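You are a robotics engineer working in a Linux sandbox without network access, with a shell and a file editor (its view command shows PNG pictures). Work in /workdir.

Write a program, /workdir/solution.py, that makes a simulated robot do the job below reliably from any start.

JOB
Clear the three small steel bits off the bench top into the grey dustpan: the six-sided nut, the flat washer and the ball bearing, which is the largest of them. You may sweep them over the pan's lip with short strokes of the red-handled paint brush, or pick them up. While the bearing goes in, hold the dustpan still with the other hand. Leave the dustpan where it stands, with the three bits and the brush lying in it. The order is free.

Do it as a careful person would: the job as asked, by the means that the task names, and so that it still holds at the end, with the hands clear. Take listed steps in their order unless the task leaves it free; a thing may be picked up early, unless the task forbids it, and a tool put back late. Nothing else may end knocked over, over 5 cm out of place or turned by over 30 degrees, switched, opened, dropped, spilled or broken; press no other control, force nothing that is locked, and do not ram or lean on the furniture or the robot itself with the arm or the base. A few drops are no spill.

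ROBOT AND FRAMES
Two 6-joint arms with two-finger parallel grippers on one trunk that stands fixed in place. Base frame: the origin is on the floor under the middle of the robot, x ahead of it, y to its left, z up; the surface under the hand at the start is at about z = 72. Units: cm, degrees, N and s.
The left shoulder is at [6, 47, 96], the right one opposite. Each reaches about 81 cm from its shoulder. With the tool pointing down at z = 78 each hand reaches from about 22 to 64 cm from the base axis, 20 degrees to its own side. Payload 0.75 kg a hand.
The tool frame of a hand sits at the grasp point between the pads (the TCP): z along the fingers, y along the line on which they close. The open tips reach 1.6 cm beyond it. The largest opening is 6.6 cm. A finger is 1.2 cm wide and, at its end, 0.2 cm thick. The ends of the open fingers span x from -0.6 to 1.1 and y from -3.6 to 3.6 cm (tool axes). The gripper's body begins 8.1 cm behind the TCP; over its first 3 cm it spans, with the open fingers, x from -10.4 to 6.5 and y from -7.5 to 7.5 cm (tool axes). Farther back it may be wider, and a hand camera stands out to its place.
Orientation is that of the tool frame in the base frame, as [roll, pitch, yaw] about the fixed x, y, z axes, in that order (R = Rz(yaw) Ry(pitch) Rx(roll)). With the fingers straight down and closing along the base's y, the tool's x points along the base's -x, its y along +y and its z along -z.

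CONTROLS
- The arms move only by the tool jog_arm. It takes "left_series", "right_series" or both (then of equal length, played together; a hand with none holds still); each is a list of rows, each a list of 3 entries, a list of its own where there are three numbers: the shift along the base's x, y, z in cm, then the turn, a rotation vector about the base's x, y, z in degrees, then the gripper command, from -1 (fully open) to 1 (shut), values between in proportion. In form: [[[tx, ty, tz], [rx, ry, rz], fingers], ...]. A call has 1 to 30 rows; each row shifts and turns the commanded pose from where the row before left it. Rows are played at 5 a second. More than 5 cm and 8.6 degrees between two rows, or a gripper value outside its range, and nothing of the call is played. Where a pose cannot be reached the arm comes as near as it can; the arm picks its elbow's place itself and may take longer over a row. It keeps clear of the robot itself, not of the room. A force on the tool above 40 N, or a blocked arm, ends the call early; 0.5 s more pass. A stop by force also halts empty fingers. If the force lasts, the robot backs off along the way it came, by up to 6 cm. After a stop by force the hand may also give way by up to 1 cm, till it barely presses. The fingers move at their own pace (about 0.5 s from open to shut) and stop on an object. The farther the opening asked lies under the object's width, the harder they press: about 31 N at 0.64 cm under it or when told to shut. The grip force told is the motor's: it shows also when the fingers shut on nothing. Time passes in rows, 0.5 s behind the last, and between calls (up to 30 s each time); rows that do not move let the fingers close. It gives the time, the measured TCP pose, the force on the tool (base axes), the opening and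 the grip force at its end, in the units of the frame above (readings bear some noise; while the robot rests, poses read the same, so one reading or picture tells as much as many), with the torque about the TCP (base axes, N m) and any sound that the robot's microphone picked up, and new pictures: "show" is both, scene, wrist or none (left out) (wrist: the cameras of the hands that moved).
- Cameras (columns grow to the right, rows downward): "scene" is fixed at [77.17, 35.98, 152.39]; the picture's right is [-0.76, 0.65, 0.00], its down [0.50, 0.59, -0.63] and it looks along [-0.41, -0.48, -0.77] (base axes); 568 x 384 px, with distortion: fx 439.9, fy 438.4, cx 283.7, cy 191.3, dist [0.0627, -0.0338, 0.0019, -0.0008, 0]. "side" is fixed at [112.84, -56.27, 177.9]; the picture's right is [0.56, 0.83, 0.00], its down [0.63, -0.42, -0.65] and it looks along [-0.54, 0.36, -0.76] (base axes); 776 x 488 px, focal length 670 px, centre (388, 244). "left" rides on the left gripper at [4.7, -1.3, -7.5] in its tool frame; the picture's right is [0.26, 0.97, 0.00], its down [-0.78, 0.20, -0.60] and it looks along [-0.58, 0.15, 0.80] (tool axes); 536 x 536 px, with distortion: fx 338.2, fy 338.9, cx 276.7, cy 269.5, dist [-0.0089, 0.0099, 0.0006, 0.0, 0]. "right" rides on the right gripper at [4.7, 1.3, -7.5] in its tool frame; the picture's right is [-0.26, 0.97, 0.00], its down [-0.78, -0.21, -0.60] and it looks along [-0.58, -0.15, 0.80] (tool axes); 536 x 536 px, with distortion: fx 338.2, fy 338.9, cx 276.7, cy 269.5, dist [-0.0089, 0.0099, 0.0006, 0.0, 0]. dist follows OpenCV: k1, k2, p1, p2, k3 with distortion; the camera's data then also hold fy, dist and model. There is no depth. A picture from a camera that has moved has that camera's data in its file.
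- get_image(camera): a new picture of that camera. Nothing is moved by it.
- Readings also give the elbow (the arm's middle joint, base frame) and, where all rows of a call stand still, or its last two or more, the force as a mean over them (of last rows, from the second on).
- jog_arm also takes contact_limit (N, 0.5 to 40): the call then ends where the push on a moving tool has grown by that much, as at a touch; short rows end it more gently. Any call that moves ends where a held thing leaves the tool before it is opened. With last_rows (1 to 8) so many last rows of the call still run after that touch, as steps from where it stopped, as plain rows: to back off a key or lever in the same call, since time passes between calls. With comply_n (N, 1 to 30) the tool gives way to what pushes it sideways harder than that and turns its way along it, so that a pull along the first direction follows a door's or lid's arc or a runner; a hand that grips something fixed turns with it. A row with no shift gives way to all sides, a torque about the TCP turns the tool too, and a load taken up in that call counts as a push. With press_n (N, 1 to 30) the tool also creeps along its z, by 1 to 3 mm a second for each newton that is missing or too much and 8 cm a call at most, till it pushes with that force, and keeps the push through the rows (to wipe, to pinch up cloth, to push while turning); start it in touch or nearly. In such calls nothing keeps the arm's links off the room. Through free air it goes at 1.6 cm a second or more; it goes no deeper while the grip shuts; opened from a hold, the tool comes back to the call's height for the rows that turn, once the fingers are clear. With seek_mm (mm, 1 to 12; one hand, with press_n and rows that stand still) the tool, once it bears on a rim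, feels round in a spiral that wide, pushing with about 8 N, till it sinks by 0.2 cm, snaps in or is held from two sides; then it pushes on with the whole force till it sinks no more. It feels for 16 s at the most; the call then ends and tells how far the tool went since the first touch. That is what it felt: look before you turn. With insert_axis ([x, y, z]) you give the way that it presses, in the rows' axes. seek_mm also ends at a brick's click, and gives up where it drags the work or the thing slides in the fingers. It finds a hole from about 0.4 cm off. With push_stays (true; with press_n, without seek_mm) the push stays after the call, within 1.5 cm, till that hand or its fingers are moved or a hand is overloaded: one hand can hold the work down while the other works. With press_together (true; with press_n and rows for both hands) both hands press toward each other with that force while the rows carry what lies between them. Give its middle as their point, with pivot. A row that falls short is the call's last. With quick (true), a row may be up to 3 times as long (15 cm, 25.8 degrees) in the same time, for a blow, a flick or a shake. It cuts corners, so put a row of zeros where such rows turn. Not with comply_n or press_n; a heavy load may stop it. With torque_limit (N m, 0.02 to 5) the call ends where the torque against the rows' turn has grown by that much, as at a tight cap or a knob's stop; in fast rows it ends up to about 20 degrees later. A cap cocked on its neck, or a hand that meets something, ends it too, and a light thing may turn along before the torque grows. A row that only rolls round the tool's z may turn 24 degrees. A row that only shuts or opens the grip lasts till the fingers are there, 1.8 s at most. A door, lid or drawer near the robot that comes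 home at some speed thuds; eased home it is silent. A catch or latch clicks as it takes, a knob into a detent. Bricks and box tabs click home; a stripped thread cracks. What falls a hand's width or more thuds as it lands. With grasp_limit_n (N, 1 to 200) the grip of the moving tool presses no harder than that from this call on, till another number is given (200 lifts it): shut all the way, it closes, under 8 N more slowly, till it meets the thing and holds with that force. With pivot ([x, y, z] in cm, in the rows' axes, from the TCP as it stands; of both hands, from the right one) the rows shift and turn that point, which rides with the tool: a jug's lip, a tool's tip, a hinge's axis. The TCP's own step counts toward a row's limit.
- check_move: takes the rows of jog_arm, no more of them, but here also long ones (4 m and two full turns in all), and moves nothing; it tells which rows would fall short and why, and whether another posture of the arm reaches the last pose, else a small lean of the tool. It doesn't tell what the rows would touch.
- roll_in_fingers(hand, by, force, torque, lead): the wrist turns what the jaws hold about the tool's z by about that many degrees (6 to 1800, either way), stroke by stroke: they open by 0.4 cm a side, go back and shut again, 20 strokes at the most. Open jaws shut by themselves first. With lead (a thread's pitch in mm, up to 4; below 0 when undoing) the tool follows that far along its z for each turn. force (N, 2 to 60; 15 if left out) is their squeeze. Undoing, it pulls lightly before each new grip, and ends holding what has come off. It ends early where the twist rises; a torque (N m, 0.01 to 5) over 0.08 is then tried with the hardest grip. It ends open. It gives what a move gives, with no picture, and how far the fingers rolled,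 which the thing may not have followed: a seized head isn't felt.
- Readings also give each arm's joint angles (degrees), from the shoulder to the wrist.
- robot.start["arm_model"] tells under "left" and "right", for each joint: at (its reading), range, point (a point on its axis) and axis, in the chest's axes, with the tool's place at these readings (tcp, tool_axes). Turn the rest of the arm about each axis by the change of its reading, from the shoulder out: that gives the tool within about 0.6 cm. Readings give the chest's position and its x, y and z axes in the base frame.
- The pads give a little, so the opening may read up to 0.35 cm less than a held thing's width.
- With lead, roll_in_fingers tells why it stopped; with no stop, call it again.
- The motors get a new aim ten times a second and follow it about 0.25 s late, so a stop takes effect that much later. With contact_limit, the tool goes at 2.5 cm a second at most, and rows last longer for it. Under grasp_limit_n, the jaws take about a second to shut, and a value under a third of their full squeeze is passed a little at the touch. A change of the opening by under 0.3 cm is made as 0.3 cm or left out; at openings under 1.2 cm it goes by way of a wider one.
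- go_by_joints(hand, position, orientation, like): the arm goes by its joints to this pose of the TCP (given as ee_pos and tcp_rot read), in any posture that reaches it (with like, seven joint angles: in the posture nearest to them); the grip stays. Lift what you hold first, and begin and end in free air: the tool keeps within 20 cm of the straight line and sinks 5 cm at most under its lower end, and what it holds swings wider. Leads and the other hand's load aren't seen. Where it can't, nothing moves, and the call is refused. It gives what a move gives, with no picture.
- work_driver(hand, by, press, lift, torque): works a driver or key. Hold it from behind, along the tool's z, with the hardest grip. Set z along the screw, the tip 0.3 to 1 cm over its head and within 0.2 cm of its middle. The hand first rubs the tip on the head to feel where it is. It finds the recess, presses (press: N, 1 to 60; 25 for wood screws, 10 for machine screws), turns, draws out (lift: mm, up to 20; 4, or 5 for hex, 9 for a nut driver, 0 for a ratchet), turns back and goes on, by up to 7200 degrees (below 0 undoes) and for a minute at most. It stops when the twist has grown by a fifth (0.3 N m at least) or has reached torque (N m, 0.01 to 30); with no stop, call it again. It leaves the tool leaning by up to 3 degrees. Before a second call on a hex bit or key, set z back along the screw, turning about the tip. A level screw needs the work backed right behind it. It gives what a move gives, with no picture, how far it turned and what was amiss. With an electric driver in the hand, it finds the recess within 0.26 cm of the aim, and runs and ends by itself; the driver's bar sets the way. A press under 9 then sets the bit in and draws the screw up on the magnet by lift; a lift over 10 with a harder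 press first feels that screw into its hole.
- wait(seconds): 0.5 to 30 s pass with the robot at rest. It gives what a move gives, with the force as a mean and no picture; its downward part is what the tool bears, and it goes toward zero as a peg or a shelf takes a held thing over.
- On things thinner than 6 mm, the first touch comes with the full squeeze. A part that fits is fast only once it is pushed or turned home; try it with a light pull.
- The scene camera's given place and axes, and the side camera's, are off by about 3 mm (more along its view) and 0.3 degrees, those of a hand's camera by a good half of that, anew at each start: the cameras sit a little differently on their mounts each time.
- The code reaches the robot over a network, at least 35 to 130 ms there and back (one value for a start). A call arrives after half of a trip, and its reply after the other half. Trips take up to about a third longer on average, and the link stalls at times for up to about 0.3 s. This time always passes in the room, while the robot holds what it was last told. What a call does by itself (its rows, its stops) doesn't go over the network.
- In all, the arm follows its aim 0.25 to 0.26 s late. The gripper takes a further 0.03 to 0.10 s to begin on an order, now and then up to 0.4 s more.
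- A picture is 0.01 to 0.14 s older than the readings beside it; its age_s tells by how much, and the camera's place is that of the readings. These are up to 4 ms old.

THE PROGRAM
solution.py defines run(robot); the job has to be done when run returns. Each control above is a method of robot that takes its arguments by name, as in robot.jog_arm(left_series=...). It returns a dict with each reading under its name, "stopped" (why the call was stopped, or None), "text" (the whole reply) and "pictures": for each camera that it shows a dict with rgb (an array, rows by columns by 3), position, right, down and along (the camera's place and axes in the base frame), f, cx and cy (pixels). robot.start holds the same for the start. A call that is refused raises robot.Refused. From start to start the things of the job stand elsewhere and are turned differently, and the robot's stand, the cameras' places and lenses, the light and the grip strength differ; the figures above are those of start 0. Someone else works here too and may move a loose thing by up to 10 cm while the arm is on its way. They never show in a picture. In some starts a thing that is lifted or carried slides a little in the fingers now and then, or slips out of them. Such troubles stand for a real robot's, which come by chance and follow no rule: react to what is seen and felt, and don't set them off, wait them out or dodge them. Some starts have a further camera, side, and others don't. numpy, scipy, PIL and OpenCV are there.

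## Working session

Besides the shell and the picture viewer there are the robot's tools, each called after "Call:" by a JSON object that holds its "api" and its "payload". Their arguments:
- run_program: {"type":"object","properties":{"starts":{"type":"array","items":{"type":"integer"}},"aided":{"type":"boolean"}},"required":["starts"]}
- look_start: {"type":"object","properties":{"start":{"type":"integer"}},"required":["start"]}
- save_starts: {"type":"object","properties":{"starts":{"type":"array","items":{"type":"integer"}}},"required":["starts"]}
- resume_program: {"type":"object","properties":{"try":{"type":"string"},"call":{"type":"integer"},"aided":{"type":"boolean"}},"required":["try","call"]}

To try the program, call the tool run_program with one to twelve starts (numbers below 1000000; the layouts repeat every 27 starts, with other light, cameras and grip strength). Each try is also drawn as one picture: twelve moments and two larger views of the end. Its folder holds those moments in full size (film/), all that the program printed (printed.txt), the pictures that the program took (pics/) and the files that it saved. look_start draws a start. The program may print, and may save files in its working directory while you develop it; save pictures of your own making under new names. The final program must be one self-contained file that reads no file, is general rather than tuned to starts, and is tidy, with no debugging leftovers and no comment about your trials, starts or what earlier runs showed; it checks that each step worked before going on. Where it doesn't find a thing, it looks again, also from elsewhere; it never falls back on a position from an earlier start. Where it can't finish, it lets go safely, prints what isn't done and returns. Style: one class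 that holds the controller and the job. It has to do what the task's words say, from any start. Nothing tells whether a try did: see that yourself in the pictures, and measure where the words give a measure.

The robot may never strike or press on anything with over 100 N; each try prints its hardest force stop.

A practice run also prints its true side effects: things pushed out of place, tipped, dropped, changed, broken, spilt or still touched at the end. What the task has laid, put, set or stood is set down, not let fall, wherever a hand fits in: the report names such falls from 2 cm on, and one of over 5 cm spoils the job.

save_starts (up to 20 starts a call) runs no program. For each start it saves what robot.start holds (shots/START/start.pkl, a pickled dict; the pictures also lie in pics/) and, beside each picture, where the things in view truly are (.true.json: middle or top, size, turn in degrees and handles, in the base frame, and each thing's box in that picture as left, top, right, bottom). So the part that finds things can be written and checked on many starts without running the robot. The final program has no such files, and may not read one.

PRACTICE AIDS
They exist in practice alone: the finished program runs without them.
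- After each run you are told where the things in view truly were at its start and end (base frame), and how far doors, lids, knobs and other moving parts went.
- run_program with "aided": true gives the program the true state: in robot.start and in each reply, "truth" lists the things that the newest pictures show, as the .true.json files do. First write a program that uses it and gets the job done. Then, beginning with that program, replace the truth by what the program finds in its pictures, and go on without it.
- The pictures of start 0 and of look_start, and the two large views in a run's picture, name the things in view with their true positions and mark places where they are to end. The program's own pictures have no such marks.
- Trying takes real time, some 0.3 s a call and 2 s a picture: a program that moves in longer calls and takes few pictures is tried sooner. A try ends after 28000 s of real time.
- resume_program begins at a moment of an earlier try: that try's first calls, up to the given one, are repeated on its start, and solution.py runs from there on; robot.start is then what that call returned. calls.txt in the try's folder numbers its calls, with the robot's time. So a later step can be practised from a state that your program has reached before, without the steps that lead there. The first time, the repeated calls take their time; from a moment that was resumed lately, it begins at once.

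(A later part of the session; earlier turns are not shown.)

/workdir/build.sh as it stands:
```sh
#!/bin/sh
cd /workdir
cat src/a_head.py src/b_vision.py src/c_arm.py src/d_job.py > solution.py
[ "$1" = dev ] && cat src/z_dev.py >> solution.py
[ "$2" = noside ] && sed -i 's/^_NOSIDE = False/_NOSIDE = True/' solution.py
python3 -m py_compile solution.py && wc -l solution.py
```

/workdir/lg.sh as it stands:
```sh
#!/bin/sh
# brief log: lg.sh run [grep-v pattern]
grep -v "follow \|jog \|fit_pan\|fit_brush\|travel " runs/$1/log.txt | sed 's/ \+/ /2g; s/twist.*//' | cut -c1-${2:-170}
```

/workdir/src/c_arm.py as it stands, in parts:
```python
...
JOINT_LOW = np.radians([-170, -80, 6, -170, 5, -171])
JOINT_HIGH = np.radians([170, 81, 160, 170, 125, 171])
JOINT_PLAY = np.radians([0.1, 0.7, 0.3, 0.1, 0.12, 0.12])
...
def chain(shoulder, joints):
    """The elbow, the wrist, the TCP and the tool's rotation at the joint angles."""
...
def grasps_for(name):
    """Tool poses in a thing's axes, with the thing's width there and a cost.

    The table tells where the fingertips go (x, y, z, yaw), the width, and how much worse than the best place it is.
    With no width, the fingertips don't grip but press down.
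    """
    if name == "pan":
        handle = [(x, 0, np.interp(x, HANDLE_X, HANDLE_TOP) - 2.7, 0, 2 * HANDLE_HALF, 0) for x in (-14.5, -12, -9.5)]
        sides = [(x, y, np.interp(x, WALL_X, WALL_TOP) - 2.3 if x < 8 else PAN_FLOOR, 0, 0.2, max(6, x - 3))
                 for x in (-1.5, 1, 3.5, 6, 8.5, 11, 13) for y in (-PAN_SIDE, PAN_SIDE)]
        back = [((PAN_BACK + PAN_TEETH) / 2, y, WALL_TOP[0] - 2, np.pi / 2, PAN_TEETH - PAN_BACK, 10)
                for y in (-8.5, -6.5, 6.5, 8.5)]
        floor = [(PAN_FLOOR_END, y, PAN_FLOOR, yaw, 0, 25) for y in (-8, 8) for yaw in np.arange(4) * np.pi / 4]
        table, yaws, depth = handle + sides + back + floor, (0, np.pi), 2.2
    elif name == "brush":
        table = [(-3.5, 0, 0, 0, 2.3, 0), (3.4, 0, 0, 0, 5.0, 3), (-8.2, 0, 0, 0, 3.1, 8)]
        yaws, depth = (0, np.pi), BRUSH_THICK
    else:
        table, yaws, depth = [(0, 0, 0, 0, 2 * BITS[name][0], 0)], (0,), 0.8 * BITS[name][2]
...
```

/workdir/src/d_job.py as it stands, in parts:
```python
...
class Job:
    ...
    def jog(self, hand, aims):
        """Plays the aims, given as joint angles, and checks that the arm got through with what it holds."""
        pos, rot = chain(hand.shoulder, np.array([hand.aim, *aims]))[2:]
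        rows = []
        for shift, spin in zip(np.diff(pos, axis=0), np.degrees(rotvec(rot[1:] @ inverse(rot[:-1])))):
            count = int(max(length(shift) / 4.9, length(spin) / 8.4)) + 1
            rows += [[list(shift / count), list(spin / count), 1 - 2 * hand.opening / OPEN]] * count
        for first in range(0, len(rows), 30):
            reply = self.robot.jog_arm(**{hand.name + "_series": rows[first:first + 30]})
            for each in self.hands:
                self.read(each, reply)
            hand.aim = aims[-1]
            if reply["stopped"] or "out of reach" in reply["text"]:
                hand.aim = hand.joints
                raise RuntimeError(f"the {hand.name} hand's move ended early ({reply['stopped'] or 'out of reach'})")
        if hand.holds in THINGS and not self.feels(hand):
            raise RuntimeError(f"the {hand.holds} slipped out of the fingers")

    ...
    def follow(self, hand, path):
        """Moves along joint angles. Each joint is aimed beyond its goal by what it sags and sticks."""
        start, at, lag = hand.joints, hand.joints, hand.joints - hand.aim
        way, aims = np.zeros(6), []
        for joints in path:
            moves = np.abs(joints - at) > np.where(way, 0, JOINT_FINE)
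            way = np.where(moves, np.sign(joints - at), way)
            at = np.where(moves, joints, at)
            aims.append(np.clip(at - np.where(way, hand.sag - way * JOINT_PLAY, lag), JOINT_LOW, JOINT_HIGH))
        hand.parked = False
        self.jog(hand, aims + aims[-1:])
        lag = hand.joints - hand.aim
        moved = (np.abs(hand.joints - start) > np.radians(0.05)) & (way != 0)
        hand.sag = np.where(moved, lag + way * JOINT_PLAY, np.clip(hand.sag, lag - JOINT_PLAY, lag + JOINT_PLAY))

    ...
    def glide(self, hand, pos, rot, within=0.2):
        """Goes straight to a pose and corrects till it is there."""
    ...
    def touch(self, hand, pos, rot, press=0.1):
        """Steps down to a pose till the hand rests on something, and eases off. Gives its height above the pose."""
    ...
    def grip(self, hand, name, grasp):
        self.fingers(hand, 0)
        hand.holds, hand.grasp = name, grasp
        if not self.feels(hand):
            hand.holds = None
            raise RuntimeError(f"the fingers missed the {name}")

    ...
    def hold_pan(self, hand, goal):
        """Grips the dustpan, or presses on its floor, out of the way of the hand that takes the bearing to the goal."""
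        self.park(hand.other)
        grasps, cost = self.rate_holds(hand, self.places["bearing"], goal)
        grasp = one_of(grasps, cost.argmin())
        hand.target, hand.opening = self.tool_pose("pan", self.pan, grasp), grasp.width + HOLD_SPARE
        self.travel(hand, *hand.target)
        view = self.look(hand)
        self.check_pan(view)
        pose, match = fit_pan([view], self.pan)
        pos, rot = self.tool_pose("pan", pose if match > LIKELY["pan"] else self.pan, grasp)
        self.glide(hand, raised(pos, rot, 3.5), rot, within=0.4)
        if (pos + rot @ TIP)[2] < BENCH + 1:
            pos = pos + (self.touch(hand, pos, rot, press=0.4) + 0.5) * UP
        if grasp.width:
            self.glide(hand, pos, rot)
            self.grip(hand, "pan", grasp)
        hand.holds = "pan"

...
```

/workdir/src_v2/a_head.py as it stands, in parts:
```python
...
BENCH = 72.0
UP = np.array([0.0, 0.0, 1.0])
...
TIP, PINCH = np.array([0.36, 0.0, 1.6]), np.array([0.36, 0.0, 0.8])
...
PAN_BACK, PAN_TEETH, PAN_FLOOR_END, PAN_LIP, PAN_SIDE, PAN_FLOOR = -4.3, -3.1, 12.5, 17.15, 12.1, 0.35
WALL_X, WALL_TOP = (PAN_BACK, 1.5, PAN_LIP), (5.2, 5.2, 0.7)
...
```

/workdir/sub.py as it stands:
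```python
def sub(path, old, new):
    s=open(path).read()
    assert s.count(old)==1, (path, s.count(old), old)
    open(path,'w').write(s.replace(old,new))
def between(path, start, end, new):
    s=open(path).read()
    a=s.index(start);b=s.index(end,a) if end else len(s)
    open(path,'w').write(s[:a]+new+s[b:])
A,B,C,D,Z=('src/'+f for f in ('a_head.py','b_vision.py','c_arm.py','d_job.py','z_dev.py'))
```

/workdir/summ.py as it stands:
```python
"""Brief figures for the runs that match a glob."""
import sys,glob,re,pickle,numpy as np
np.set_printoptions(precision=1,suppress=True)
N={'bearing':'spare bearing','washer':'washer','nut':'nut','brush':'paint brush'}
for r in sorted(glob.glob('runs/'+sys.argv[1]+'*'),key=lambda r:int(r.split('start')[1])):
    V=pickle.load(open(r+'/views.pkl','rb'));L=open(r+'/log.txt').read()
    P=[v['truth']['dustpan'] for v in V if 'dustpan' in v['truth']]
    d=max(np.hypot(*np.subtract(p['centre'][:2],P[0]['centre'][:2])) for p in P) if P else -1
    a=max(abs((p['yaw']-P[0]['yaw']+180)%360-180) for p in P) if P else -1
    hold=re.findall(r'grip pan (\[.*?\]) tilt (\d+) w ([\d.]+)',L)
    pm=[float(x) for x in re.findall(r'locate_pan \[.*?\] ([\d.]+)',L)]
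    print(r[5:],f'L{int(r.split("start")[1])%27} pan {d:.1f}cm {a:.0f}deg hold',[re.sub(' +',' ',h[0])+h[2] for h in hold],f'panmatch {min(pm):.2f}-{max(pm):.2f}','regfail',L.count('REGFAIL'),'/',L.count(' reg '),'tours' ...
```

Call:
{"api": "run_program", "payload": {"starts": [118,126,124,70,62,40], "aided": true}}

```text
start 118: the program ran to its end; ended at 287 s after 219 calls; force stops 0; side effects: none; picture: runs/012_start118/film.png
truly, at the start (base frame, cm): nut middle [38.6, 36.2, 72.4], turned -102.0 degrees; dustpan middle [51.2, 6.9, 75.2], turned 7.0 degrees; washer middle [35.1, 26.3, 72.1], turned 76.0 degrees; spare bearing middle [29.6, 31.0, 72.5], turned -20.0 degrees; paint brush middle [55.3, -19.1, 72.8], turned -179.0 degrees; burnt copper hank middle [52.5, -34.1, 72.9], turned -55.0 degrees
truly, at the end (base frame, cm): nut middle [54.2, 6.7, 72.8], turned 108.0 degrees; dustpan middle [50.9, 7.0, 75.2], turned 7.0 degrees; washer middle [54.5, 13.0, 72.5], turned -68.0 degrees; spare bearing middle [50.9, 11.9, 72.9], turned -29.0 degrees; paint brush middle [59.2, 7.4, 73.2], turned -83.0 degrees; burnt copper hank middle [52.5, -34.1, 72.9], turned -55.0 degrees; burnt copper hank middle [53.6, -39.8, 72.9], turned -160.0 degrees; copper scrap tray middle [55.5, -38.4, 73.7], turned -88.0 degrees; burnt copper hank middle [57.6, -43.4, 72.9], turned -32.0 degrees; burnt copper hank middle [57.9, -36.2, 72.9], turned -102.0 degrees; taped screwdriver middle [70.6, 53.2, 72.9], turned 21.0 degrees; kitchen scale tare button middle [70.4, -44.4, 73.9], slid to -0.0 (shut 0.0, open 0.2)
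truly, parts that move: kitchen scale tare button slides from 0 (shut) to 2 (open) mm: -0 at the start, -0 to -0 on the way, -0 at the end; pliers handle turns from 0 (shut) to 32 (open) degrees: -0 at the start, -0 to -0 on the way, -0 at the end
The bits and the brush lie in the dustpan.
calls 219 pictures 44 t 286.1

start 126: the program ran to its end; ended at 297 s after 233 calls; force stops 0; side effects: none; picture: runs/012_start126/film.png
truly, at the start (base frame, cm): nut middle [48.7, 25.1, 72.4], turned -25.0 degrees; dustpan middle [43.6, -2.0, 75.2], turned -87.0 degrees; washer middle [40.9, 23.9, 72.1], turned -23.0 degrees; spare bearing middle [23.5, 23.2, 72.5], turned 54.0 degrees; paint brush middle [48.7, -28.0, 72.8], turned -3.0 degrees
truly, at the end (base frame, cm): nut middle [37.3, -2.2, 72.7], turned 93.0 degrees; dustpan middle [43.7, -2.2, 75.2], turned -87.0 degrees; washer middle [42.6, -3.2, 72.5], turned 108.0 degrees; spare bearing middle [37.2, -5.7, 72.9], turned -180.0 degrees; paint brush middle [43.9, -8.8, 73.2], turned 33.0 degrees; burnt copper hank middle [52.5, -41.4, 72.9], turned -55.0 degrees; burnt copper hank middle [53.6, -47.1, 72.9], turned -160.0 degrees; copper scrap tray middle [55.5, -45.7, 73.7], turned -88.0 degrees; burnt copper hank middle [57.9, -43.5, 72.9], turned -102.0 degrees; burnt copper hank middle [57.6, -50.7, 72.9], turned -32.0 degrees; taped screwdriver middle [70.6, 53.2, 72.9], turned 21.0 degrees
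truly, parts that move: tape drawer slides from 0 (shut) to 320 (open) mm: 0 at the start, 0 to 0 on the way, 0 at the end; kitchen scale tare button slides from 0 (shut) to 2 (open) mm: -0 at the start, -0 to -0 on the way, -0 at the end; pliers handle turns from 0 (shut) to 32 (open) degrees: -0 at the start, -0 to -0 on the way, -0 at the end
Setback: the right hand's move ended early (stopped in row 5 (right hand): the held thing left the tool; the commanded pose is now the measured one).
The bits and the brush lie in the dustpan.
calls 233 pictures 48 t 296.7

start 124: the program ran to its end; ended at 337 s after 256 calls; force stops 0; side effects: none; picture: runs/012_start124/film.png
truly, at the start (base frame, cm): nut middle [37.1, 38.1, 72.4], turned -82.0 degrees; dustpan middle [59.9, 11.6, 75.2], turned 172.0 degrees; washer middle [49.1, 47.8, 72.1], turned 173.0 degrees; spare bearing middle [41.9, 40.9, 72.5], turned -16.0 degrees; paint brush middle [49.3, -12.4, 72.8], turned -16.0 degrees; burnt copper hank middle [57.5, -25.9, 72.9], turned -55.0 degrees
truly, at the end (base frame, cm): nut middle [55.7, 6.2, 72.8], turned 73.0 degrees; dustpan middle [59.8, 11.7, 75.2], turned 173.0 degrees; washer middle [49.9, 16.2, 72.6], turned 122.0 degrees; spare bearing middle [51.7, 21.1, 73.0], turned -92.0 degrees; paint brush middle [53.2, 13.0, 73.3], turned 47.0 degrees; burnt copper hank middle [58.6, -31.6, 72.9], turned -160.0 degrees; burnt copper hank middle [57.5, -25.9, 72.9], turned -55.0 degrees; copper scrap tray middle [60.5, -30.2, 73.7], turned -88.0 degrees; burnt copper hank middle [62.6, -35.2, 72.9], turned -32.0 degrees; burnt copper hank middle [62.9, -28.0, 72.9], turned -102.0 degrees
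truly, parts that move: parts drawer slides from 0 (shut) to 320 (open) mm: 0 at the start, 0 to 0 on the way, 0 at the end; tape drawer slides from 0 (shut) to 320 (open) mm: 0 at the start, 0 to 0 on the way, 0 at the end; tool drawer slides from 0 (shut) to 320 (open) mm: 0 at the start, 0 to 0 on the way, 0 at the end; pliers handle turns from 0 (shut) to 32 (open) degrees: -0 at the start, -0 to -0 on the way, -0 at the end; kitchen scale tare button slides from 0 (shut) to 2 (open) mm: -0 at the start, -0 to -0 on the way, -0 at the end
Setback: the fingers missed the pan.
The bits and the brush lie in the dustpan.
calls 256 pictures 46 t 335.8

start 70: the program ran to its end; ended at 340 s after 249 calls; force stops 0; side effects: none; picture: runs/012_start70/film.png
truly, at the start (base frame, cm): nut middle [37.1, 38.1, 72.4], turned -82.0 degrees; dustpan middle [59.9, 11.6, 75.2], turned 172.0 degrees; washer middle [49.1, 47.8, 72.1], turned 173.0 degrees; spare bearing middle [41.9, 40.9, 72.5], turned -16.0 degrees; paint brush middle [49.3, -12.4, 72.8], turned -16.0 degrees; burnt copper hank middle [57.5, -25.9, 72.9], turned -55.0 degrees; burnt copper hank middle [58.6, -31.6, 72.9], turned -160.0 degrees; copper scrap tray middle [60.5, -30.2, 73.7], turned -88.0 degrees
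truly, at the end (base frame, cm): nut middle [51.8, 5.7, 72.8], turned 70.0 degrees; dustpan middle [58.6, 11.5, 75.2], turned 169.0 degrees; washer middle [48.8, 15.7, 72.6], turned 134.0 degrees; spare bearing middle [50.7, 21.4, 73.0], turned -114.0 degrees; paint brush middle [51.8, 12.2, 73.3], turned 41.0 degrees; burnt copper hank middle [58.6, -31.6, 72.9], turned -160.0 degrees; burnt copper hank middle [57.5, -25.9, 72.9], turned -55.0 degrees; copper scrap tray middle [60.5, -30.2, 73.7], turned -88.0 degrees; burnt copper hank middle [62.6, -35.2, 72.9], turned -32.0 degrees; burnt copper hank middle [62.9, -28.0, 72.9], turned -102.0 degrees
truly, parts that move: parts drawer slides from 0 (shut) to 320 (open) mm: 0 at the start, 0 to 0 on the way, 0 at the end; tape drawer slides from 0 (shut) to 320 (open) mm: 0 at the start, 0 to 0 on the way, 0 at the end; tool drawer slides from 0 (shut) to 320 (open) mm: 0 at the start, 0 to 0 on the way, 0 at the end; pliers handle turns from 0 (shut) to 32 (open) degrees: -0 at the start, -0 to -0 on the way, -0 at the end; kitchen scale tare button slides from 0 (shut) to 2 (open) mm: -0 at the start, -0 to -0 on the way, -0 at the end
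Setback: the right hand's move ended early (out of reach).
Setback: the dustpan has been moved.
The bits and the brush lie in the dustpan.
calls 249 pictures 48 t 339.3

start 62: the program ran to its end; ended at 258 s after 196 calls; force stops 0; side effects: none; picture: runs/012_start62/film.png
truly, at the start (base frame, cm): nut middle [44.8, 27.8, 72.4], turned 1.0 degrees; dustpan middle [51.1, 11.5, 75.2], turned -5.0 degrees; washer middle [52.8, 39.6, 72.1], turned 34.0 degrees; spare bearing middle [42.5, 34.6, 72.5], turned -19.0 degrees; paint brush middle [43.7, -11.6, 72.8], turned 176.0 degrees
truly, at the end (base frame, cm): nut middle [54.3, 19.6, 72.8], turned -33.0 degrees; dustpan middle [51.3, 11.5, 75.2], turned -5.0 degrees; washer middle [53.3, 7.8, 72.5], turned -50.0 degrees; spare bearing middle [53.2, 15.7, 72.9], turned -3.0 degrees; paint brush middle [59.8, 10.7, 73.3], turned -78.0 degrees; burnt copper hank middle [57.5, -30.8, 72.9], turned -55.0 degrees; burnt copper hank middle [58.6, -36.5, 72.9], turned -160.0 degrees; copper scrap tray middle [60.5, -35.1, 73.7], turned -88.0 degrees; burnt copper hank middle [62.6, -40.1, 72.9], turned -32.0 degrees; burnt copper hank middle [62.9, -32.9, 72.9], turned -102.0 degrees; parts drawer middle [46.0, -28.7, 58.6], slid to 0.0 (shut 0.0, open 32.0)
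truly, parts that move: parts drawer slides from 0 (shut) to 320 (open) mm: 0 at the start, 0 to 0 on the way, 0 at the end; tape drawer slides from 0 (shut) to 320 (open) mm: 0 at the start, 0 to 0 on the way, 0 at the end; tool drawer slides from 0 (shut) to 320 (open) mm: 0 at the start, 0 to 0 on the way, 0 at the end; pliers handle turns from 0 (shut) to 32 (open) degrees: -0 at the start, -0 to -0 on the way, -0 at the end
The bits and the brush lie in the dustpan.
calls 196 pictures 44 t 257.2

start 40: the program ran to its end; ended at 325 s after 240 calls; force stops 0; side effects: none; picture: runs/012_start40/film.png
truly, at the start (base frame, cm): nut middle [38.5, 38.8, 72.4], turned -81.0 degrees; dustpan middle [54.4, 7.6, 75.2], turned 18.0 degrees; washer middle [48.5, 31.1, 72.1], turned -137.0 degrees; spare bearing middle [38.4, 44.9, 72.5], turned -107.0 degrees; paint brush middle [64.2, -20.6, 72.8], turned 152.0 degrees
truly, at the end (base frame, cm): nut middle [58.1, 9.6, 72.8], turned 97.0 degrees; dustpan middle [54.5, 7.9, 75.2], turned 17.0 degrees; washer middle [53.8, 18.3, 72.5], turned 178.0 degrees; spare bearing middle [55.0, 13.3, 72.9], turned 104.0 degrees; paint brush middle [62.3, 9.4, 73.2], turned -71.0 degrees; burnt copper hank middle [52.5, -34.1, 72.9], turned -55.0 degrees; burnt copper hank middle [53.6, -39.8, 72.9], turned -160.0 degrees; copper scrap tray middle [55.5, -38.4, 73.7], turned -88.0 degrees; burnt copper hank middle [57.6, -43.4, 72.9], turned -32.0 degrees; burnt copper hank middle [57.9, -36.2, 72.9], turned -102.0 degrees; taped screwdriver middle [70.6, 53.2, 72.9], turned 21.0 degrees; kitchen scale tare button middle [70.4, -44.4, 73.9], slid to -0.0 (shut 0.0, open 0.2)
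truly, parts that move: kitchen scale tare button slides from 0 (shut) to 2 (open) mm: -0 at the start, -0 to -0 on the way, -0 at the end; pliers handle turns from 0 (shut) to 32 (open) degrees: -0 at the start, -0 to -0 on the way, -0 at the end
Setback: the nut isn't under the hand any more.
Setback: the nut isn't where it was seen.
The bits and the brush lie in the dustpan.
calls 240 pictures 50 t 324.3
```

```bash
cd /workdir && python3 summ.py 012; grep -h "level_brush\|carry height" runs/012*/log.txt | sed 's/ \+/ /g' | tr '\n' ';' | cut -c1-2500; echo; for r in 012_start124 012_start70; do echo == $r; grep -n "> hold_pan" -A32 runs/$r/log.txt | grep -v "fit_pan" | sed 's/ \+/ /g; s/sag \[[^]]*\]//' | cut -c1-150 | head -64; done
```

```text
012_start40 L13 pan 0.3cm 1deg hold ['[-14.96 0. 5.01]2.14'] panmatch 0.38-0.63 regfail 1 / 22 tours 1 touch 0.7
012_start62 L8 pan 0.4cm 0deg hold ['[-3.7 -9. 4.64]0.26'] panmatch 0.41-0.64 regfail 1 / 18 tours 1 touch 0.4
012_start70 L16 pan 1.3cm 3deg hold [] panmatch 0.52-0.69 regfail 3 / 18 tours 1 touch 0.4
012_start118 L10 pan 0.3cm 1deg hold ['[-14.96 0. 5.01]2.16'] panmatch 0.37-0.66 regfail 4 / 15 tours 1 touch 0.2
012_start124 L16 pan 0.1cm 1deg hold [] panmatch 0.45-0.60 regfail 2 / 18 tours 1 touch 1.1
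012_start126 L18 pan 0.2cm 0deg hold ['[-14.89 0. 5.08]2.16'] panmatch 0.43-0.56 regfail 3 / 18 tours 1 touch 0.6
 carry height 7; carry height 13; level_brush droop 8 truth ([30.6, -12.9, 86.1], -78.0, 6); carry height 21; level_brush droop 0 truth ([59.7, 7.4, 95.3], -82.0, 4); carry height 8; carry height 8; carry height 6; carry height 15; level_brush droop -8 truth ([30.1, 6.3, 89.1], 76.0, 3); carry height 9; level_brush droop 0 truth ([53.3, 12.8, 83.4], 46.0, 0); carry height 5; carry height 6; carry height 7; carry height 8; carry height 9; level_brush droop 0 truth ([44.1, -8.8, 82.8], 33.0, 1); carry height 9; carry height 8; carry height 7; carry height 3; level_brush droop 36 truth ([30.4, -11.4, 77.6], -80.0, 29); carry height 20; level_brush droop -44 truth ([62.7, 8.9, 77.4], -72.0, 26); carry height 7; carry height 8; carry height 8; carry height 3; level_brush droop 0 truth ([30.8, -7.1, 76.1], -100.0, 2); carry height 20; level_brush droop 4 truth ([60.3, 10.6, 94.5], -78.0, 1); carry height 7; carry height 7; carry height 5; carry height 16; level_brush droop 4 truth ([31.7, 3.5, 88.3], 81.0, 1); carry height 16; level_brush droop -4 truth ([51.8, 11.7, 90.0], 42.0, 3); carry height 5; carry height 5;

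== 012_start124
34: > hold_pan [call 10 t=18.8]
35- follow r n25 at [38.1 1.62 84.31] miss [-0.6 -0.12 -0.98] 2.5  F[-10.0, -24.2, 1.8] w3.99
36- look #6 r z84.3 REGFAIL shift [ 0.37 -0.39 -0.02] twist [3.16 0.35 1.54]
38- locate_pan [ 60.2 11.52 171.6 ] 0.54 was [ 60.2 11.22 172.81] truth ([59.9, 11.6, 75.2], 172.0, 0)
40- follow r n6 at [42.82 2.39 77.18] miss [-0.18 -0.1 -0.11] 0.5  F[-14.3, -25.8, 6.1] w3.99
41- > touch [call 14 t=49.9]
42- follow r n2 at [44.9 2.43 75.42] miss [-0.1 0.23 0.03] 0.2  F[-16.2, -30.3, 5.9] w3.99
43- follow r n1 at [45.06 2.1 75.12] miss [ 0.06 -0.1 -0.27] 0.5  F[11.4, 25.8, -3.9] w3.99
44- follow r n1 at [45. 2.14 75.15] miss [ 0. -0.06 -0.24] 0.6  F[11.0, 19.3, -6.8] w3.99
45- follow r n1 at [44.91 2.1 74.95] miss [-0.09 -0.1 -0.44] 0.8  F[17.1, 30.4, -8.9] w3.99
46- follow r n1 at [44.87 2.18 74.92] miss [-0.13 -0.02 0.23] 0.5  F[10.7, 20.8, -0.2] w3.95
47- jog [44.88 2.21 74.91] push 2.7 w3.95
48- jog [44.88 2.23 74.92] push 4.4 w3.95
49- jog [44.91 2.35 74.92] push 5.1 w3.95
50- jog [44.92 2.36 74.91] push 8.3 w3.95
51- jog [44.92 2.42 74.89] push 7.9 w3.95
52- jog [44.94 2.41 74.88] push 3.6 w3.95
53- touch height 1.10
54- follow r n1 at [45.11 2.41 75.65] miss [0.11 0.21 0.26] 0.5  F[9.7, 19.8, -4.6] w3.99
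55- follow r n1 at [44.88 2.02 74.92] miss [-0.12 -0.18 -0.47] 0.2  F[-0.3, -1.6, -4.8] w4.03
56- follow r n1 at [45.1 2.19 75.73] miss [ 0.1 -0.01 0.34] 0.7  F[-14.7, -27.5, 5.4] w3.99
57- follow r n1 at [45.05 2.11 75.46] miss [ 0.05 -0.09 0.07] 0.7  F[-2.3, -3.8, 4.5] w3.99
58- fingers r 0.0 -> 0.0 at [45.05 2.11 75.43] F[0.6, 2.3, 3.5] 25.8
59- ! hold_pan the fingers missed the pan
60- ! sight the fingers missed the pan
61- ! put_away the fingers missed the pan
62- fingers r 2.4 -> 2.39 at [45.02 2.06 75.36] F[-13.3, -26.3, 5.5] 0.1
63- follow r n7 at [39.48 2.8 83.73] miss [-0.2 -0.11 -0.97] 1.0  F[13.5, 30.4, -5.9] w2.39
64-> put_away bearing [call 32 t=68.8]
65- > sight bearing [call 32 t=68.8]
66- plan bearing left cost 39.9 direct True tilt 0 w3.5 yaw 350 goal [ 9.3 -8.4]
67: > hold_pan [call 32 t=68.8]
68- follow r n1 at [39.01 2.7 84.55] miss [ 0.09 -0.2 -0.15] 0.4  F[13.3, 28.4, -4.1] w3.8
69- follow r n41 at [45.64 -2.43 85.43] miss [ 0.02 -0.81 0.14] 4.3  F[14.2, 15.0, -4.9] w3.8
70- look #7 r z85.5 reg shift [ 0.94 -0.88 0.04] twist [ 1.25 -0.31 0.69]
72- locate_pan [ 60.2 11.34 172.41] 0.58 was [ 60.2 11.52 171.6 ] truth ([59.9, 11.6, 75.2], 172.0, 0)
74- follow r n7 at [46.55 2.38 78.22] miss [0.22 0.09 0.93] 1.4  F[-16.9, -18.5, 4.3] w3.8
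75- follow r n1 at [46.25 2.37 77.3 ] miss [-0.08 0.08 0.01] 0.5  F[-18.0, -18.4, 3.7] w3.8
76- > touch [call 39 t=86.0]
77- follow r n2 at [46.53 4.18 75.38] miss [-0.07 -0.11 -0.01] 0.4  F[-20.4, -22.0, 6.0] w3.8
78- follow r n2 at [46.6 4.24 74.71] miss [ 0. -0.05 0.02] 0.3  F[-19.0, -21.4, 6.6] w3.8
79- jog [46.56 4.26 74.57] push 7.3 w3.8
80- jog [46.57 4.27 74.39] push 7.3 w3.8
81- jog [46.57 4.38 74.35] push 6.0 w3.8
82- jog [46.5 4.29 73.95] push 6.3 w3.8
83- jog [46.5 4.31 73.91] push 8.3 w3.8
84- jog [46.58 4.45 73.94] push 4.5 w3.8
85- jog [46.61 4.49 73.93] push 9.6 w3.8
86- jog [46.62 4.53 73.91] push 9.2 w3.84
87- jog [46.62 4.54 73.9 ] push 8.7 w3.84
88- touch height 0.12
89- plan bearing left cost 1.2 direct True tilt 0 w3.5 yaw 350 goal [ 9.3 -8.4]
90- follow l n5 at [41.86 40.5 84.85] miss [-0.4 -0.03 -0.25] 0.3  F[-14.9, 2.2, 2.2] w5.7
91- look #8 l z84.8 reg shift [ 0.06 -0.36 0.14] twist [-0.57 -2.05 3.94]
92- bits bearing:42.0/40.7=0.78 washer:49.4/46.9=0.34 nut:37.2/37.8=0.80,54.4/33.5=0.26
93- spot bearing near [41.9 40.6 0. ] -> [41.98 40.68 0. ] truth ([41.9, 40.9, 72.5], -16.0, 0)
94- > pick bearing [call 52 t=98.7]
95- follow l n3 at [42.52 40.77 81.75] miss [0.18 0.16 0.15] 0.6  F[3.6, 0.1, 6.9] w5.7
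96- follow l n4 at [42.29 40.58 76.42] miss [-0.05 -0.03 0.02] 0.1  F[5.0, 0.3, 5.7] w5.7
97- look #9 l z76.3 - shift [ 0.06 -0.36 0.14] twist [-0.57 -2.05 3.94]
98- bits bearing:42.0/40.7=0.83 washer: nut:37.3/37.9=0.34
99- spot bearing near [41.98 40.68 0. ] -> [41.96 40.66 0. ] truth ([41.9, 40.9, 72.5], -16.0, 0)
== 012_start70
34: > hold_pan [call 10 t=18.9]
35- follow r n25 at [38.3 2.42 84.19] miss [-0.36 -0.07 -1.1 ] 2.4  F[-10.5, -26.1, 1.1] w3.99
36- look #6 r z84.2 REGFAIL shift [0.07 0.27 0.01] twist [3.07 0.61 1.33]
38- locate_pan [ 60.16 11.68 172.01] 0.60 was [ 60.28 11.68 172.01] truth ([59.9, 11.6, 75.2], 172.0, 0)
40- follow r n6 at [42.89 3.06 77.41] miss [-0.1 0. 0.12] 0.6  F[-15.0, -25.5, 6.4] w3.99
41- > touch [call 14 t=51.3]
42- follow r n2 at [44.9 2.74 75.44] miss [-0.09 -0.03 0.05] 0.1  F[-14.9, -26.5, 7.1] w3.99
43- follow r n2 at [45.05 2.75 74.79] miss [ 0.06 -0.02 0.1 ] 0.2  F[-14.3, -25.2, 7.3] w3.99
44- jog [45.07 2.85 74.77] push 6.9 w3.99
45- jog [45.18 2.79 74.66] push 7.7 w3.99
46- jog [45.21 2.89 74.65] push 4.4 w3.99
47- jog [45.22 2.9 74.65] push 8.4 w3.96
48- jog [45.22 2.94 74.61] push 6.5 w3.93
49- TEXT None | time_s: 58.9 / left_ee_pos: [32.42, 37.67, 97.3] / left_tcp_rot: [178.2, -0.4, 176.2] / left_wrist_force: [2.3, -1.8, -1.6] / left_wri
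50- ! touch the right hand's move ended early (out of reach)
51- ! hold_pan the right hand's move ended early (out of reach)
52- ! sight the right hand's move ended early (out of reach)
53- ! put_away the right hand's move ended early (out of reach)
54- follow r n8 at [39.22 3.47 82.08] miss [-0.05 -0.16 -2.61] 1.3  F[12.9, 26.9, -7.8] w3.99
55- follow r n2 at [39.33 3.56 84.79] miss [ 0.06 -0.07 0.1 ] 0.3  F[-0.3, -3.7, -7.9] w3.99
56-> put_away bearing [call 24 t=62.7]
57- > sight bearing [call 24 t=62.7]
58- plan bearing left cost 33.0 direct True tilt 0 w3.5 yaw 350 goal [ 9.3 -8.4]
59: > hold_pan [call 24 t=62.7]
60- follow r n1 at [38.62 2.51 85.32] miss [0.08 0.02 0.03] 0.4  F[12.2, 28.7, -4.2] w3.99
61- look #7 r z85.3 REGFAIL shift [0.07 0.27 0.01] twist [3.07 0.61 1.33]
63- locate_pan [ 58.7 11.48 167.94] 0.54 was [ 60.16 11.68 172.01] truth ([58.6, 11.4, 75.2], 169.0, 0)
64- ! hold_pan the dustpan has been moved
65- ! sight the dustpan has been moved
66- ! put_away the dustpan has been moved
67-> put_away bearing [call 27 t=66.5]
68- > sight bearing [call 27 t=66.5]
69- plan bearing left cost 36.8 direct True tilt 0 w3.5 yaw 350 goal [ 9.3 -8.4]
70: > hold_pan [call 27 t=66.5]
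71- follow r n40 at [43.59 0.45 85.26] miss [ 0.01 -0.1 -0.08] 1.1  F[17.8, 20.0, -3.9] w3.7
72- look #8 r z85.2 reg shift [ 0.73 -0.51 -0.06] twist [ 1.55 -0.38 1. ]
74- locate_pan [ 58.9 11.52 168.85] 0.68 was [ 58.7 11.48 167.94] truth ([58.6, 11.4, 75.2], 169.0, 0)
76- follow r n6 at [44.94 4.04 78.55] miss [0.31 0.23 1.21] 1.0  F[-18.1, -21.8, 3.0] w3.7
77- follow r n1 at [44.6 3.88 77.54] miss [-0.03 0.07 0.2 ] 0.3  F[4.4, 4.4, 4.9] w3.7
78- > touch [call 33 t=83.6]
79- follow r n2 at [44.87 5.34 75.2 ] miss [-0.08 -0.07 -0.24] 0.2  F[-19.1, -24.9, 4.7] w3.7
80- follow r n1 at [44.88 5.41 75.33] miss [-0.07 -0. -0.11] 0.2  F[-20.4, -23.8, 5.3] w3.7
81- follow r n2 at [44.96 5.55 74.87] miss [0.01 0.14 0.13] 0.6  F[-15.3, -17.4, 7.0] w3.7
82- jog [45. 5.54 74.79] push 5.5 w3.7
83- jog [45.01 5.52 74.56] push 6.3 w3.7
84- jog [44.98 5.53 74.36] push 6.3 w3.7
85- jog [45.06 5.6 74.32] push 5.3 w3.7
86- jog [45.02 5.57 74.03] push 6.0 w3.7
87- jog [45.05 5.62 73.98] push 7.4 w3.7
88- jog [45.07 5.66 73.99] push 7.5 w3.7
89- jog [45.11 5.73 73.99] push 9.8 w3.73
90- jog [45.15 5.79 73.98] push 10.0 w3.73
91- jog [45.15 5.8 73.96] push 14.6 w3.73
92- jog [45.16 5.81 73.96] push 13.3 w3.73
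93- touch height 0.12
94- plan bearing left cost 1.0 direct True tilt 0 w3.5 yaw 350 goal [ 9.3 -8.4]
95- follow l n5 at [42.18 41.03 85.05] miss [-0.48 0.3 -0.05] 0.7  F[-14.8, 1.2, 1.5] w5.71
96- look #9 l z85.2 reg shift [ 0.38 -0.05 -0.03] twist [-0.73 -1.5 3.66]
97- bits bearing:42.3/40.9=0.85 washer:49.6/47.4=0.33 nut:37.5/38.1=0.73
98- spot bearing near [42.3 40.8 0. ] -> [42.32 40.88 0. ] truth ([41.9, 40.9, 72.5], -16.0, 0)
99- > pick bearing [call 49 t=99.5]
100- follow l n3 at [42.93 40.74 81.59] miss [ 0.26 -0.08 -0.01] 0.4  F[5.1, 0.3, 6.8] w5.71
101- follow l n4 at [42.59 40.75 76.24] miss [-0.08 -0.07 -0.16] 0.4  F[4.7, -2.5, 6.1] w5.71
102- look #10 l z76.3 - shift [ 0.38 -0.05 -0.03] twist [-0.73 -1.5 3.66]
```

```bash
cd /workdir && sed -n 26,34p runs/012_start124/calls.txt | cut -c1-220; cat > solution.py <<'EOF'
def run(robot):
    for c in ("right","scene","side"):
        try: robot.get_image(camera=c)
        except Exception as e: print(e)
EOF
```

```text
26 61.3 s jog_arm
27 62.3 s jog_arm
28 63.3 s jog_arm
29 64.4 s jog_arm
30 65.4 s jog_arm
31 66.4 s jog_arm
32 68.8 s jog_arm
33 72.3 s jog_arm
34 78.9 s jog_arm
```

Call:
{"api": "resume_program", "payload": {"try": "012_start124", "call": 24, "aided": true}}

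```text
start 124: the program ran to its end; ended at 60 s after 3 calls; force stops 0; side effects: dustpan is still touched; picture: runs/013_start124/film.png
truly, at the start (base frame, cm): nut middle [37.1, 38.1, 72.4], turned -82.0 degrees; dustpan middle [59.9, 11.6, 75.2], turned 172.0 degrees; washer middle [49.1, 47.8, 72.1], turned 173.0 degrees; spare bearing middle [41.9, 40.9, 72.5], turned -16.0 degrees; paint brush middle [49.3, -12.4, 72.8], turned -16.0 degrees; burnt copper hank middle [57.5, -25.9, 72.9], turned -55.0 degrees
truly, at the end (base frame, cm): nut middle [37.1, 38.1, 72.4], turned -82.0 degrees; dustpan middle [60.0, 11.6, 75.2], turned 172.0 degrees; washer middle [49.1, 47.8, 72.1], turned 173.0 degrees; spare bearing middle [41.9, 40.9, 72.5], turned -16.0 degrees; paint brush middle [49.3, -12.4, 72.8], turned -16.0 degrees; burnt copper hank middle [57.5, -25.9, 72.9], turned -55.0 degrees; burnt copper hank middle [62.9, -28.0, 72.9], turned -102.0 degrees; copper scrap tray middle [60.5, -30.2, 73.7], turned -88.0 degrees; burnt copper hank middle [58.6, -31.6, 72.9], turned -160.0 degrees; burnt copper hank middle [62.6, -35.2, 72.9], turned -32.0 degrees
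truly, parts that move: parts drawer slides from 0 (shut) to 320 (open) mm: 0 at the start, 0 to 0 on the way, 0 at the end
```

```bash
cd /workdir && ls runs/013_start124/pics; python3 - <<'EOF'
import cv2,glob,numpy as np
f=sorted(glob.glob('runs/013_start124/pics/*.png'))
ims={x.split('_')[-1][:-4]:cv2.imread(x) for x in f}
r=ims['right'];s=ims['scene']
out=np.zeros((536,536+793,3),np.uint8);out[:,:536]=r;out[:,536:]=cv2.resize(s,(793,536))
cv2.imwrite('v/p1.png',out)
EOF
```

```text
031_right.json
031_right.png
032_scene.json
032_scene.png
033_side.json
033_side.png
```

View /workdir/v/p1.png

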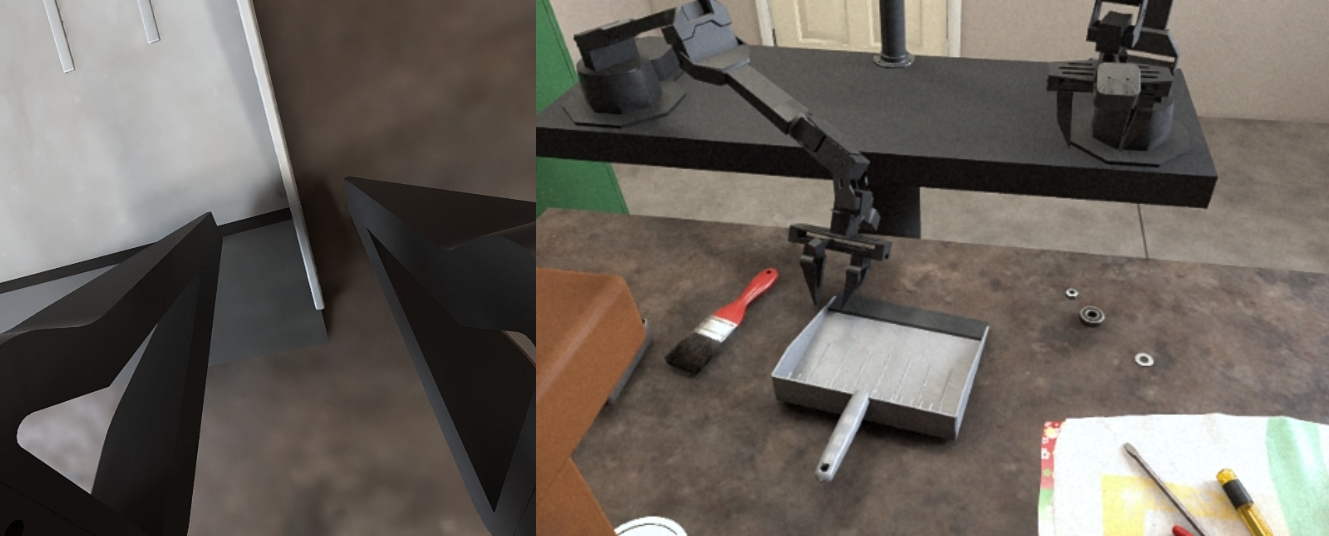

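```bash
cd /workdir && cat > solution.py <<'EOF'
def run(robot):
    def go(rows):
        r=robot.jog_arm(right_series=rows,show="wrist"); print(r["right_ee_pos"],r["right_width"],r["right_wrist_force"],r["stopped"])
    z=[0,0,0]
    go([[z,z,1]])
    go([[z,z,0]])
    go([[[0,0,1.5],z,0],[[1.5,0,0],z,0],[z,z,0],[[0,0,-1.2],z,0],[z,z,0]])
    go([[z,z,1]])
    go([[z,z,0]])
EOF
```

```text
(no output)
```

Call:
{"api": "resume_program", "payload": {"try": "012_start124", "call": 24, "aided": true}}

```text
start 124: the program ran to its end; ended at 65 s after 5 calls; force stops 0; side effects: none; picture: runs/014_start124/film.png
truly, at the start (base frame, cm): nut middle [37.1, 38.1, 72.4], turned -82.0 degrees; dustpan middle [59.9, 11.6, 75.2], turned 172.0 degrees; washer middle [49.1, 47.8, 72.1], turned 173.0 degrees; spare bearing middle [41.9, 40.9, 72.5], turned -16.0 degrees; paint brush middle [49.3, -12.4, 72.8], turned -16.0 degrees; burnt copper hank middle [57.5, -25.9, 72.9], turned -55.0 degrees
truly, at the end (base frame, cm): nut middle [37.1, 38.1, 72.4], turned -82.0 degrees; dustpan middle [60.5, 12.0, 75.2], turned 172.0 degrees; washer middle [49.1, 47.8, 72.1], turned 173.0 degrees; spare bearing middle [41.9, 40.9, 72.5], turned -16.0 degrees; paint brush middle [49.3, -12.4, 72.8], turned -16.0 degrees; burnt copper hank middle [57.5, -25.9, 72.9], turned -55.0 degrees; burnt copper hank middle [62.9, -28.0, 72.9], turned -102.0 degrees; copper scrap tray middle [60.5, -30.2, 73.7], turned -88.0 degrees; burnt copper hank middle [58.6, -31.6, 72.9], turned -160.0 degrees; burnt copper hank middle [62.6, -35.2, 72.9], turned -32.0 degrees; varnish tin middle [89.5, -4.2, 76.2], turned -110.0 degrees; varnish tin lid middle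 [89.5, -4.2, 80.7], turned -110.0 degrees
[44.58, 2.85, 74.82] 0.27 [3.1, 7.1, 8.0] None
[44.68, 2.82, 74.85] 3.23 [-10.4, -20.8, 9.3] None
[45.75, 2.57, 75.53] 3.27 [-12.7, -19.6, 4.7] None
[45.8, 2.55, 75.51] 0.0 [-0.7, 2.7, 4.2] None
[45.8, 2.54, 75.49] 3.31 [-16.8, -30.0, 5.7] None
```

```bash
cd /workdir && cat > /tmp/e2.py <<'EOF'
from sub import *
sub(D,'''        if (pos + rot @ TIP)[2] < BENCH + 1:
            pos = pos + (self.touch(hand, pos, rot, press=0.4) + 0.5) * UP
        if grasp.width:
            self.glide(hand, pos, rot)
            self.grip(hand, "pan", grasp)
''','''        if (pos + rot @ TIP)[2] > BENCH + 1:
            self.glide(hand, pos, rot)
        else:
            self.touch(hand, pos, rot, press=0.1 if grasp.width else 0.4)
        if grasp.width:
            self.grip(hand, "pan", grasp)
''')
sub(D,'''            aims.append(np.clip(at - np.where(way, hand.sag - way * JOINT_PLAY, lag), JOINT_LOW, JOINT_HIGH))
''','''            aims.append(at - np.where(way, hand.sag - way * JOINT_PLAY, lag))
''')
sub(D,'''        pos, rot = chain(hand.shoulder, np.array([hand.aim, *aims]))[2:]
''','''        aims = np.clip(aims, JOINT_LOW, JOINT_HIGH)
        pos, rot = chain(hand.shoulder, np.array([hand.aim, *aims]))[2:]
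''')
sub(C,'''        sides = [(x, y, np.interp(x, WALL_X, WALL_TOP) - 2.3 if x < 8 else PAN_FLOOR, 0, 0.2, max(6, x - 3))
                 for x in (-1.5, 1, 3.5, 6, 8.5, 11, 13) for y in (-PAN_SIDE, PAN_SIDE)]
''','''        sides = [(x, y, np.interp(x, (1, 8), (2.9, PAN_FLOOR)), 0, 0.2, max(6, 2 * x - 12))
                 for x in (-1.5, 1, 3.5, 5.5, 8.5, 11, 13) for y in (-PAN_SIDE, PAN_SIDE)]
''')
EOF
PYTHONPATH=. python3 /tmp/e2.py; ./build.sh dev noside; ./lg.sh 012_start40 150 | grep -A48 "put_away nut" | head -90; grep -B12 -A30 "droop -44" runs/012_start40/log.txt | grep -v fit_ | sed 's/ \+/ /g; s/sag \[[^]]*\]//' | cut -c1-150
```

```text
1421 solution.py
> put_away nut [call 184 t=250.8]
  > sight nut [call 184 t=250.8]
    plan nut left cost 8.6 direct True tilt 20 w1.74 yaw 340 goal [ 3.3 -0. ]
    look #27 l z86.0 reg shift [-0.36 0.53 -0.1 ] 
    bits bearing: washer: nut:38.2/39.7=0.80
    spot nut near [38.2 39.6 0. ] -> [38.22 39.68 0. ] truth ([38.5, 38.8, 72.4], -81.0, 0)
  > pick nut [call 186 t=253.3]
    look #28 l z76.5 - shift [-0.36 0.53 -0.1 ] 
    bits bearing: washer: nut:
    spot nut near [38.22 39.68 0. ] -> None truth ([33.7, 32.4, 72.4], -123.0, 0)
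    ! pick the nut isn't under the hand any more
  ! put_away the nut isn't under the hand any more
> put_away nut [call 190 t=259.5]
  > sight nut [call 190 t=259.5]
    plan nut left cost 8.3 direct True tilt 20 w1.74 yaw 270 goal [ 3.3 -0. ]
    look #29 l z85.4 reg shift [-0.78 0.64 -0.26] 
    bits bearing: washer: nut:
    spot nut near [38.22 39.68 0. ] -> None truth ([33.7, 32.4, 72.4], -123.0, 0)
    ! sight the nut isn't where it was seen
  ! put_away the nut isn't where it was seen
> put_away nut [call 192 t=262.6]
  look #30 l z97.5 reg shift [-0.37 0.56 0.05] 
  look #31 r z98.5 reg shift [-0.34 1.58 -0.73] 
  > search [call 196 t=267.0]
    locate_pan [53.98 8.92 16.91] 0.63 was [53.98 8.92 16.39] truth ([54.5, 7.9, 75.2], 17.0, 0)
    bits bearing:54.6/14.0=0.43,52.6/-33.0=0.26 washer:53.4/18.9=0.34,66.4/52.6=0.29,63.8/51.3=0.27 nut:33.4/33.2=0.82,35.1/-0.4=0.36,65.2/50.0=0.36
  search pan [53.98 8.92 16.91] ([54.5, 7.9, 75.2], 17.0, 0) be [54.57 14.4 -0.17] br [ 61.65 10.1 -70.92] wa [53.42 18.9 0.52] nu [33.4 33.2 0. ]
  > sight nut [call 196 t=267.0]
    plan nut left cost 8.5 direct True tilt 20 w1.74 yaw 310 goal [ 3.3 -0. ]
    look #32 l z84.7 reg shift [-0.75 0.5 -0.14] 
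    bits bearing: washer: nut:33.4/33.2=0.87
    spot nut near [33.4 33.2 0. ] -> [33.42 33.22 0. ] truth ([33.7, 32.4, 72.4], -123.0, 0)
  > pick nut [call 198 t=275.3]
    look #33 l z76.6 - shift [-0.75 0.5 -0.14] 
    bits bearing: washer: nut:33.3/33.2=0.81
    spot nut near [33.42 33.22 0. ] -> [33.34 33.2 0. ] truth ([33.7, 32.4, 72.4], -123.0, 0)
    aim_at miss [-1.09 -0.03 2.73]
    > touch [call 201 t=279.0]
    touch height -0.00
    look #34 l z73.7 - shift [-0.75 0.5 -0.14] 
    bits bearing: washer: nut:33.3/33.2=0.82
    spot nut near [33.34 33.2 0. ] -> [33.32 33.18 0. ] truth ([33.7, 32.4, 72.4], -123.0, 0)
    aim_at miss [-0.18 0.05 -0.07]
    fingers l 0.0 -> 1.55 at [33.59 32.73 73.54] F[-1.1, 0.0, 10.3] 32.9
    grip nut [0.51 0. 1.54] tilt 20 w 1.55
  choose_goal [ 57.14 9.88 156.91] in pan [ 3.3 -0. ]
  > set_down [call 214 t=289.8]
    carry height 8
    look #35 l z81.9 - shift [-0.75 0.5 -0.14] 
    locate_pan [54.06 8.84 16.91] 0.58 was [53.98 8.92 16.91] truth ([54.5, 7.9, 75.2], 17.0, 0)
    > touch [call 220 t=302.2]
    touch height 0.27
    fingers l 2.9 -> 2.93 at [56.68 10.13 74.09] F[14.0, -11.0, -1.7] 0.1
    look #36 l z84.5 reg shift [-0.7 1.01 -0.1 ] 
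    locate_pan [53.98 8.84 16.91] 0.61 was [54.06 8.84 16.91] truth ([54.5, 7.9, 75.2], 17.0, 0)
    bits bearing:54.9/14.1=0.56 washer: nut:57.6/10.3=0.55
    spot nut near [ 57.22 9.8 156.91] -> [57.58 10.34 0. ] truth ([58.1, 9.6, 72.8], 97.0, 0)
look #37 l z97.7 reg shift [-0.35 0.6 0.09] 
look #38 r z98.6 reg shift [-0.34 1.59 -0.73] 
> search [call 240 t=324.3]
  locate_pan [53.98 8.92 17.19] 0.62 was [53.98 8.84 16.91] truth ([54.5, 7.9, 75.2], 17.0, 0)
  bits bearing:54.6/14.0=0.43,56.4/-41.4=0.27 washer:53.4/19.0=0.35,71.8/-38.2=0.25,59.3/40.2=0.25 nut:57.7/10.4=0.37,35.1/-0.4=0.34,69.6/44.5=0.28
search pan [53.98 8.92 17.19] ([54.5, 7.9, 75.2], 17.0, 0) be [54.55 14.41 0.11] br [ 61.65 10.1 -70.92] wa [53.37 18.9 0.8 ] nu [57.57 10.44 0.29]
 fingers l 0.0 -> 2.69 at [28.92 -4.75 73.44] F[-2.3, 3.4, 5.1] 33.4
 grip brush [-3.73 0. 1.44] tilt 30 w 2.69
 choose_goal [ 61.54 11.21 -73.21] in pan [ 8. -0.]
 > set_down [call 121 t=180.2]
 follow l n13 at [28.56 -5.09 92.75] miss [-0.36 -0.34 -1.04] 1.5  F[-0.7, 3.2, -9.7] w2.45
 follow l n18 at [60.33 14.73 94.72] miss [ 0.16 -0.19 1.01] 1.7  F[-22.5, 8.7, -3.1] w2.14
 carry height 20
 look #20 l z94.4 - shift [-0.25 1.33 0.36] twist [-0.57 -1.16 0.16]
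 locate_pan [53.84 9.4 18.74] 0.38 was [53.88 8.9 16.79] truth ([54.4, 7.9, 75.2], 17.0, 0)
 follow l n7 at [60.52 12.02 85.19] miss [-0.1 0.29 0.05] 0.4  F[-15.6, 9.3, 3.6] w2.14
 follow l n8 at [60.76 14.64 77.93] miss [ 0.29 -0.11 0.31] 0.7  F[-12.1, 4.8, 5.1] w2.0
 level_brush droop -44 truth ([62.7, 8.9, 77.4], -72.0, 26)
 follow l n1 at [60.02 15.44 76.2 ] miss [-0.19 -0.06 -0.59] 0.9  F[23.3, -11.2, -6.5] w1.98
 follow l n1 at [59.93 15.63 76.11] miss [-0.28 0.13 -0.68] 0.7  F[26.5, -12.9, -8.6] w1.98
 follow l n1 at [60.11 15.6 76.52] miss [-0.1 0.1 -0.27] 0.6  F[-5.1, 0.8, -8.4] w1.98
 > touch [call 130 t=196.4]
 follow l n1 at [60.67 15.39 76.81] miss [ 0.46 -0.11 1.42] 1.7  F[-5.7, 2.6, 3.0] w1.98
 follow l n1 at [60.36 15.64 75.43] miss [0.15 0.14 0.04] 0.4  F[-24.5, 11.9, 5.2] w1.98
 follow l n1 at [60.31 15.65 75.4 ] miss [0.1 0.15 0.01] 0.5  F[-20.6, 10.4, 5.8] w1.97
 follow l n2 at [60.25 15.56 74.82] miss [0.04 0.06 0.13] 0.2  F[-22.8, 11.2, 7.2] w1.97
 jog [60.23 15.54 74.7 ] push 7.3 w1.97
 jog [60.17 15.47 74.49] push 6.5 w1.97
 jog [60.15 15.47 74.28] push 7.8 w1.95
 jog [60.14 15.49 74.06] push 7.3 w1.95
 jog [60.16 15.46 73.9 ] push 7.6 w1.95
 jog [60.18 15.44 73.85] push 9.3 w1.95
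 jog [60.28 15.38 73.86] push 11.2 w1.95
 jog [60.28 15.37 73.86] push 8.5 w1.95
 touch height 0.07
 fingers l 3.5 -> 3.46 at [60.27 15.35 73.88] F[-7.0, 2.9, 0.5] 0.0
 follow l n8 at [58.33 20.99 83.94] miss [ 0.1 -0.28 -0.76] 0.8  F[21.8, -9.2, -6.0] w3.46
 look #21 l z83.6 REGFAIL shift [-0.25 1.33 0.36] twist [-0.57 -1.16 0.16]
 locate_pan [54.1 8.94 16.79] 0.56 was [53.84 9.4 18.74] truth ([54.5, 7.8, 75.2], 17.0, 0)
```

```bash
cd /workdir && ./build.sh dev
```

```text
1421 solution.py
```

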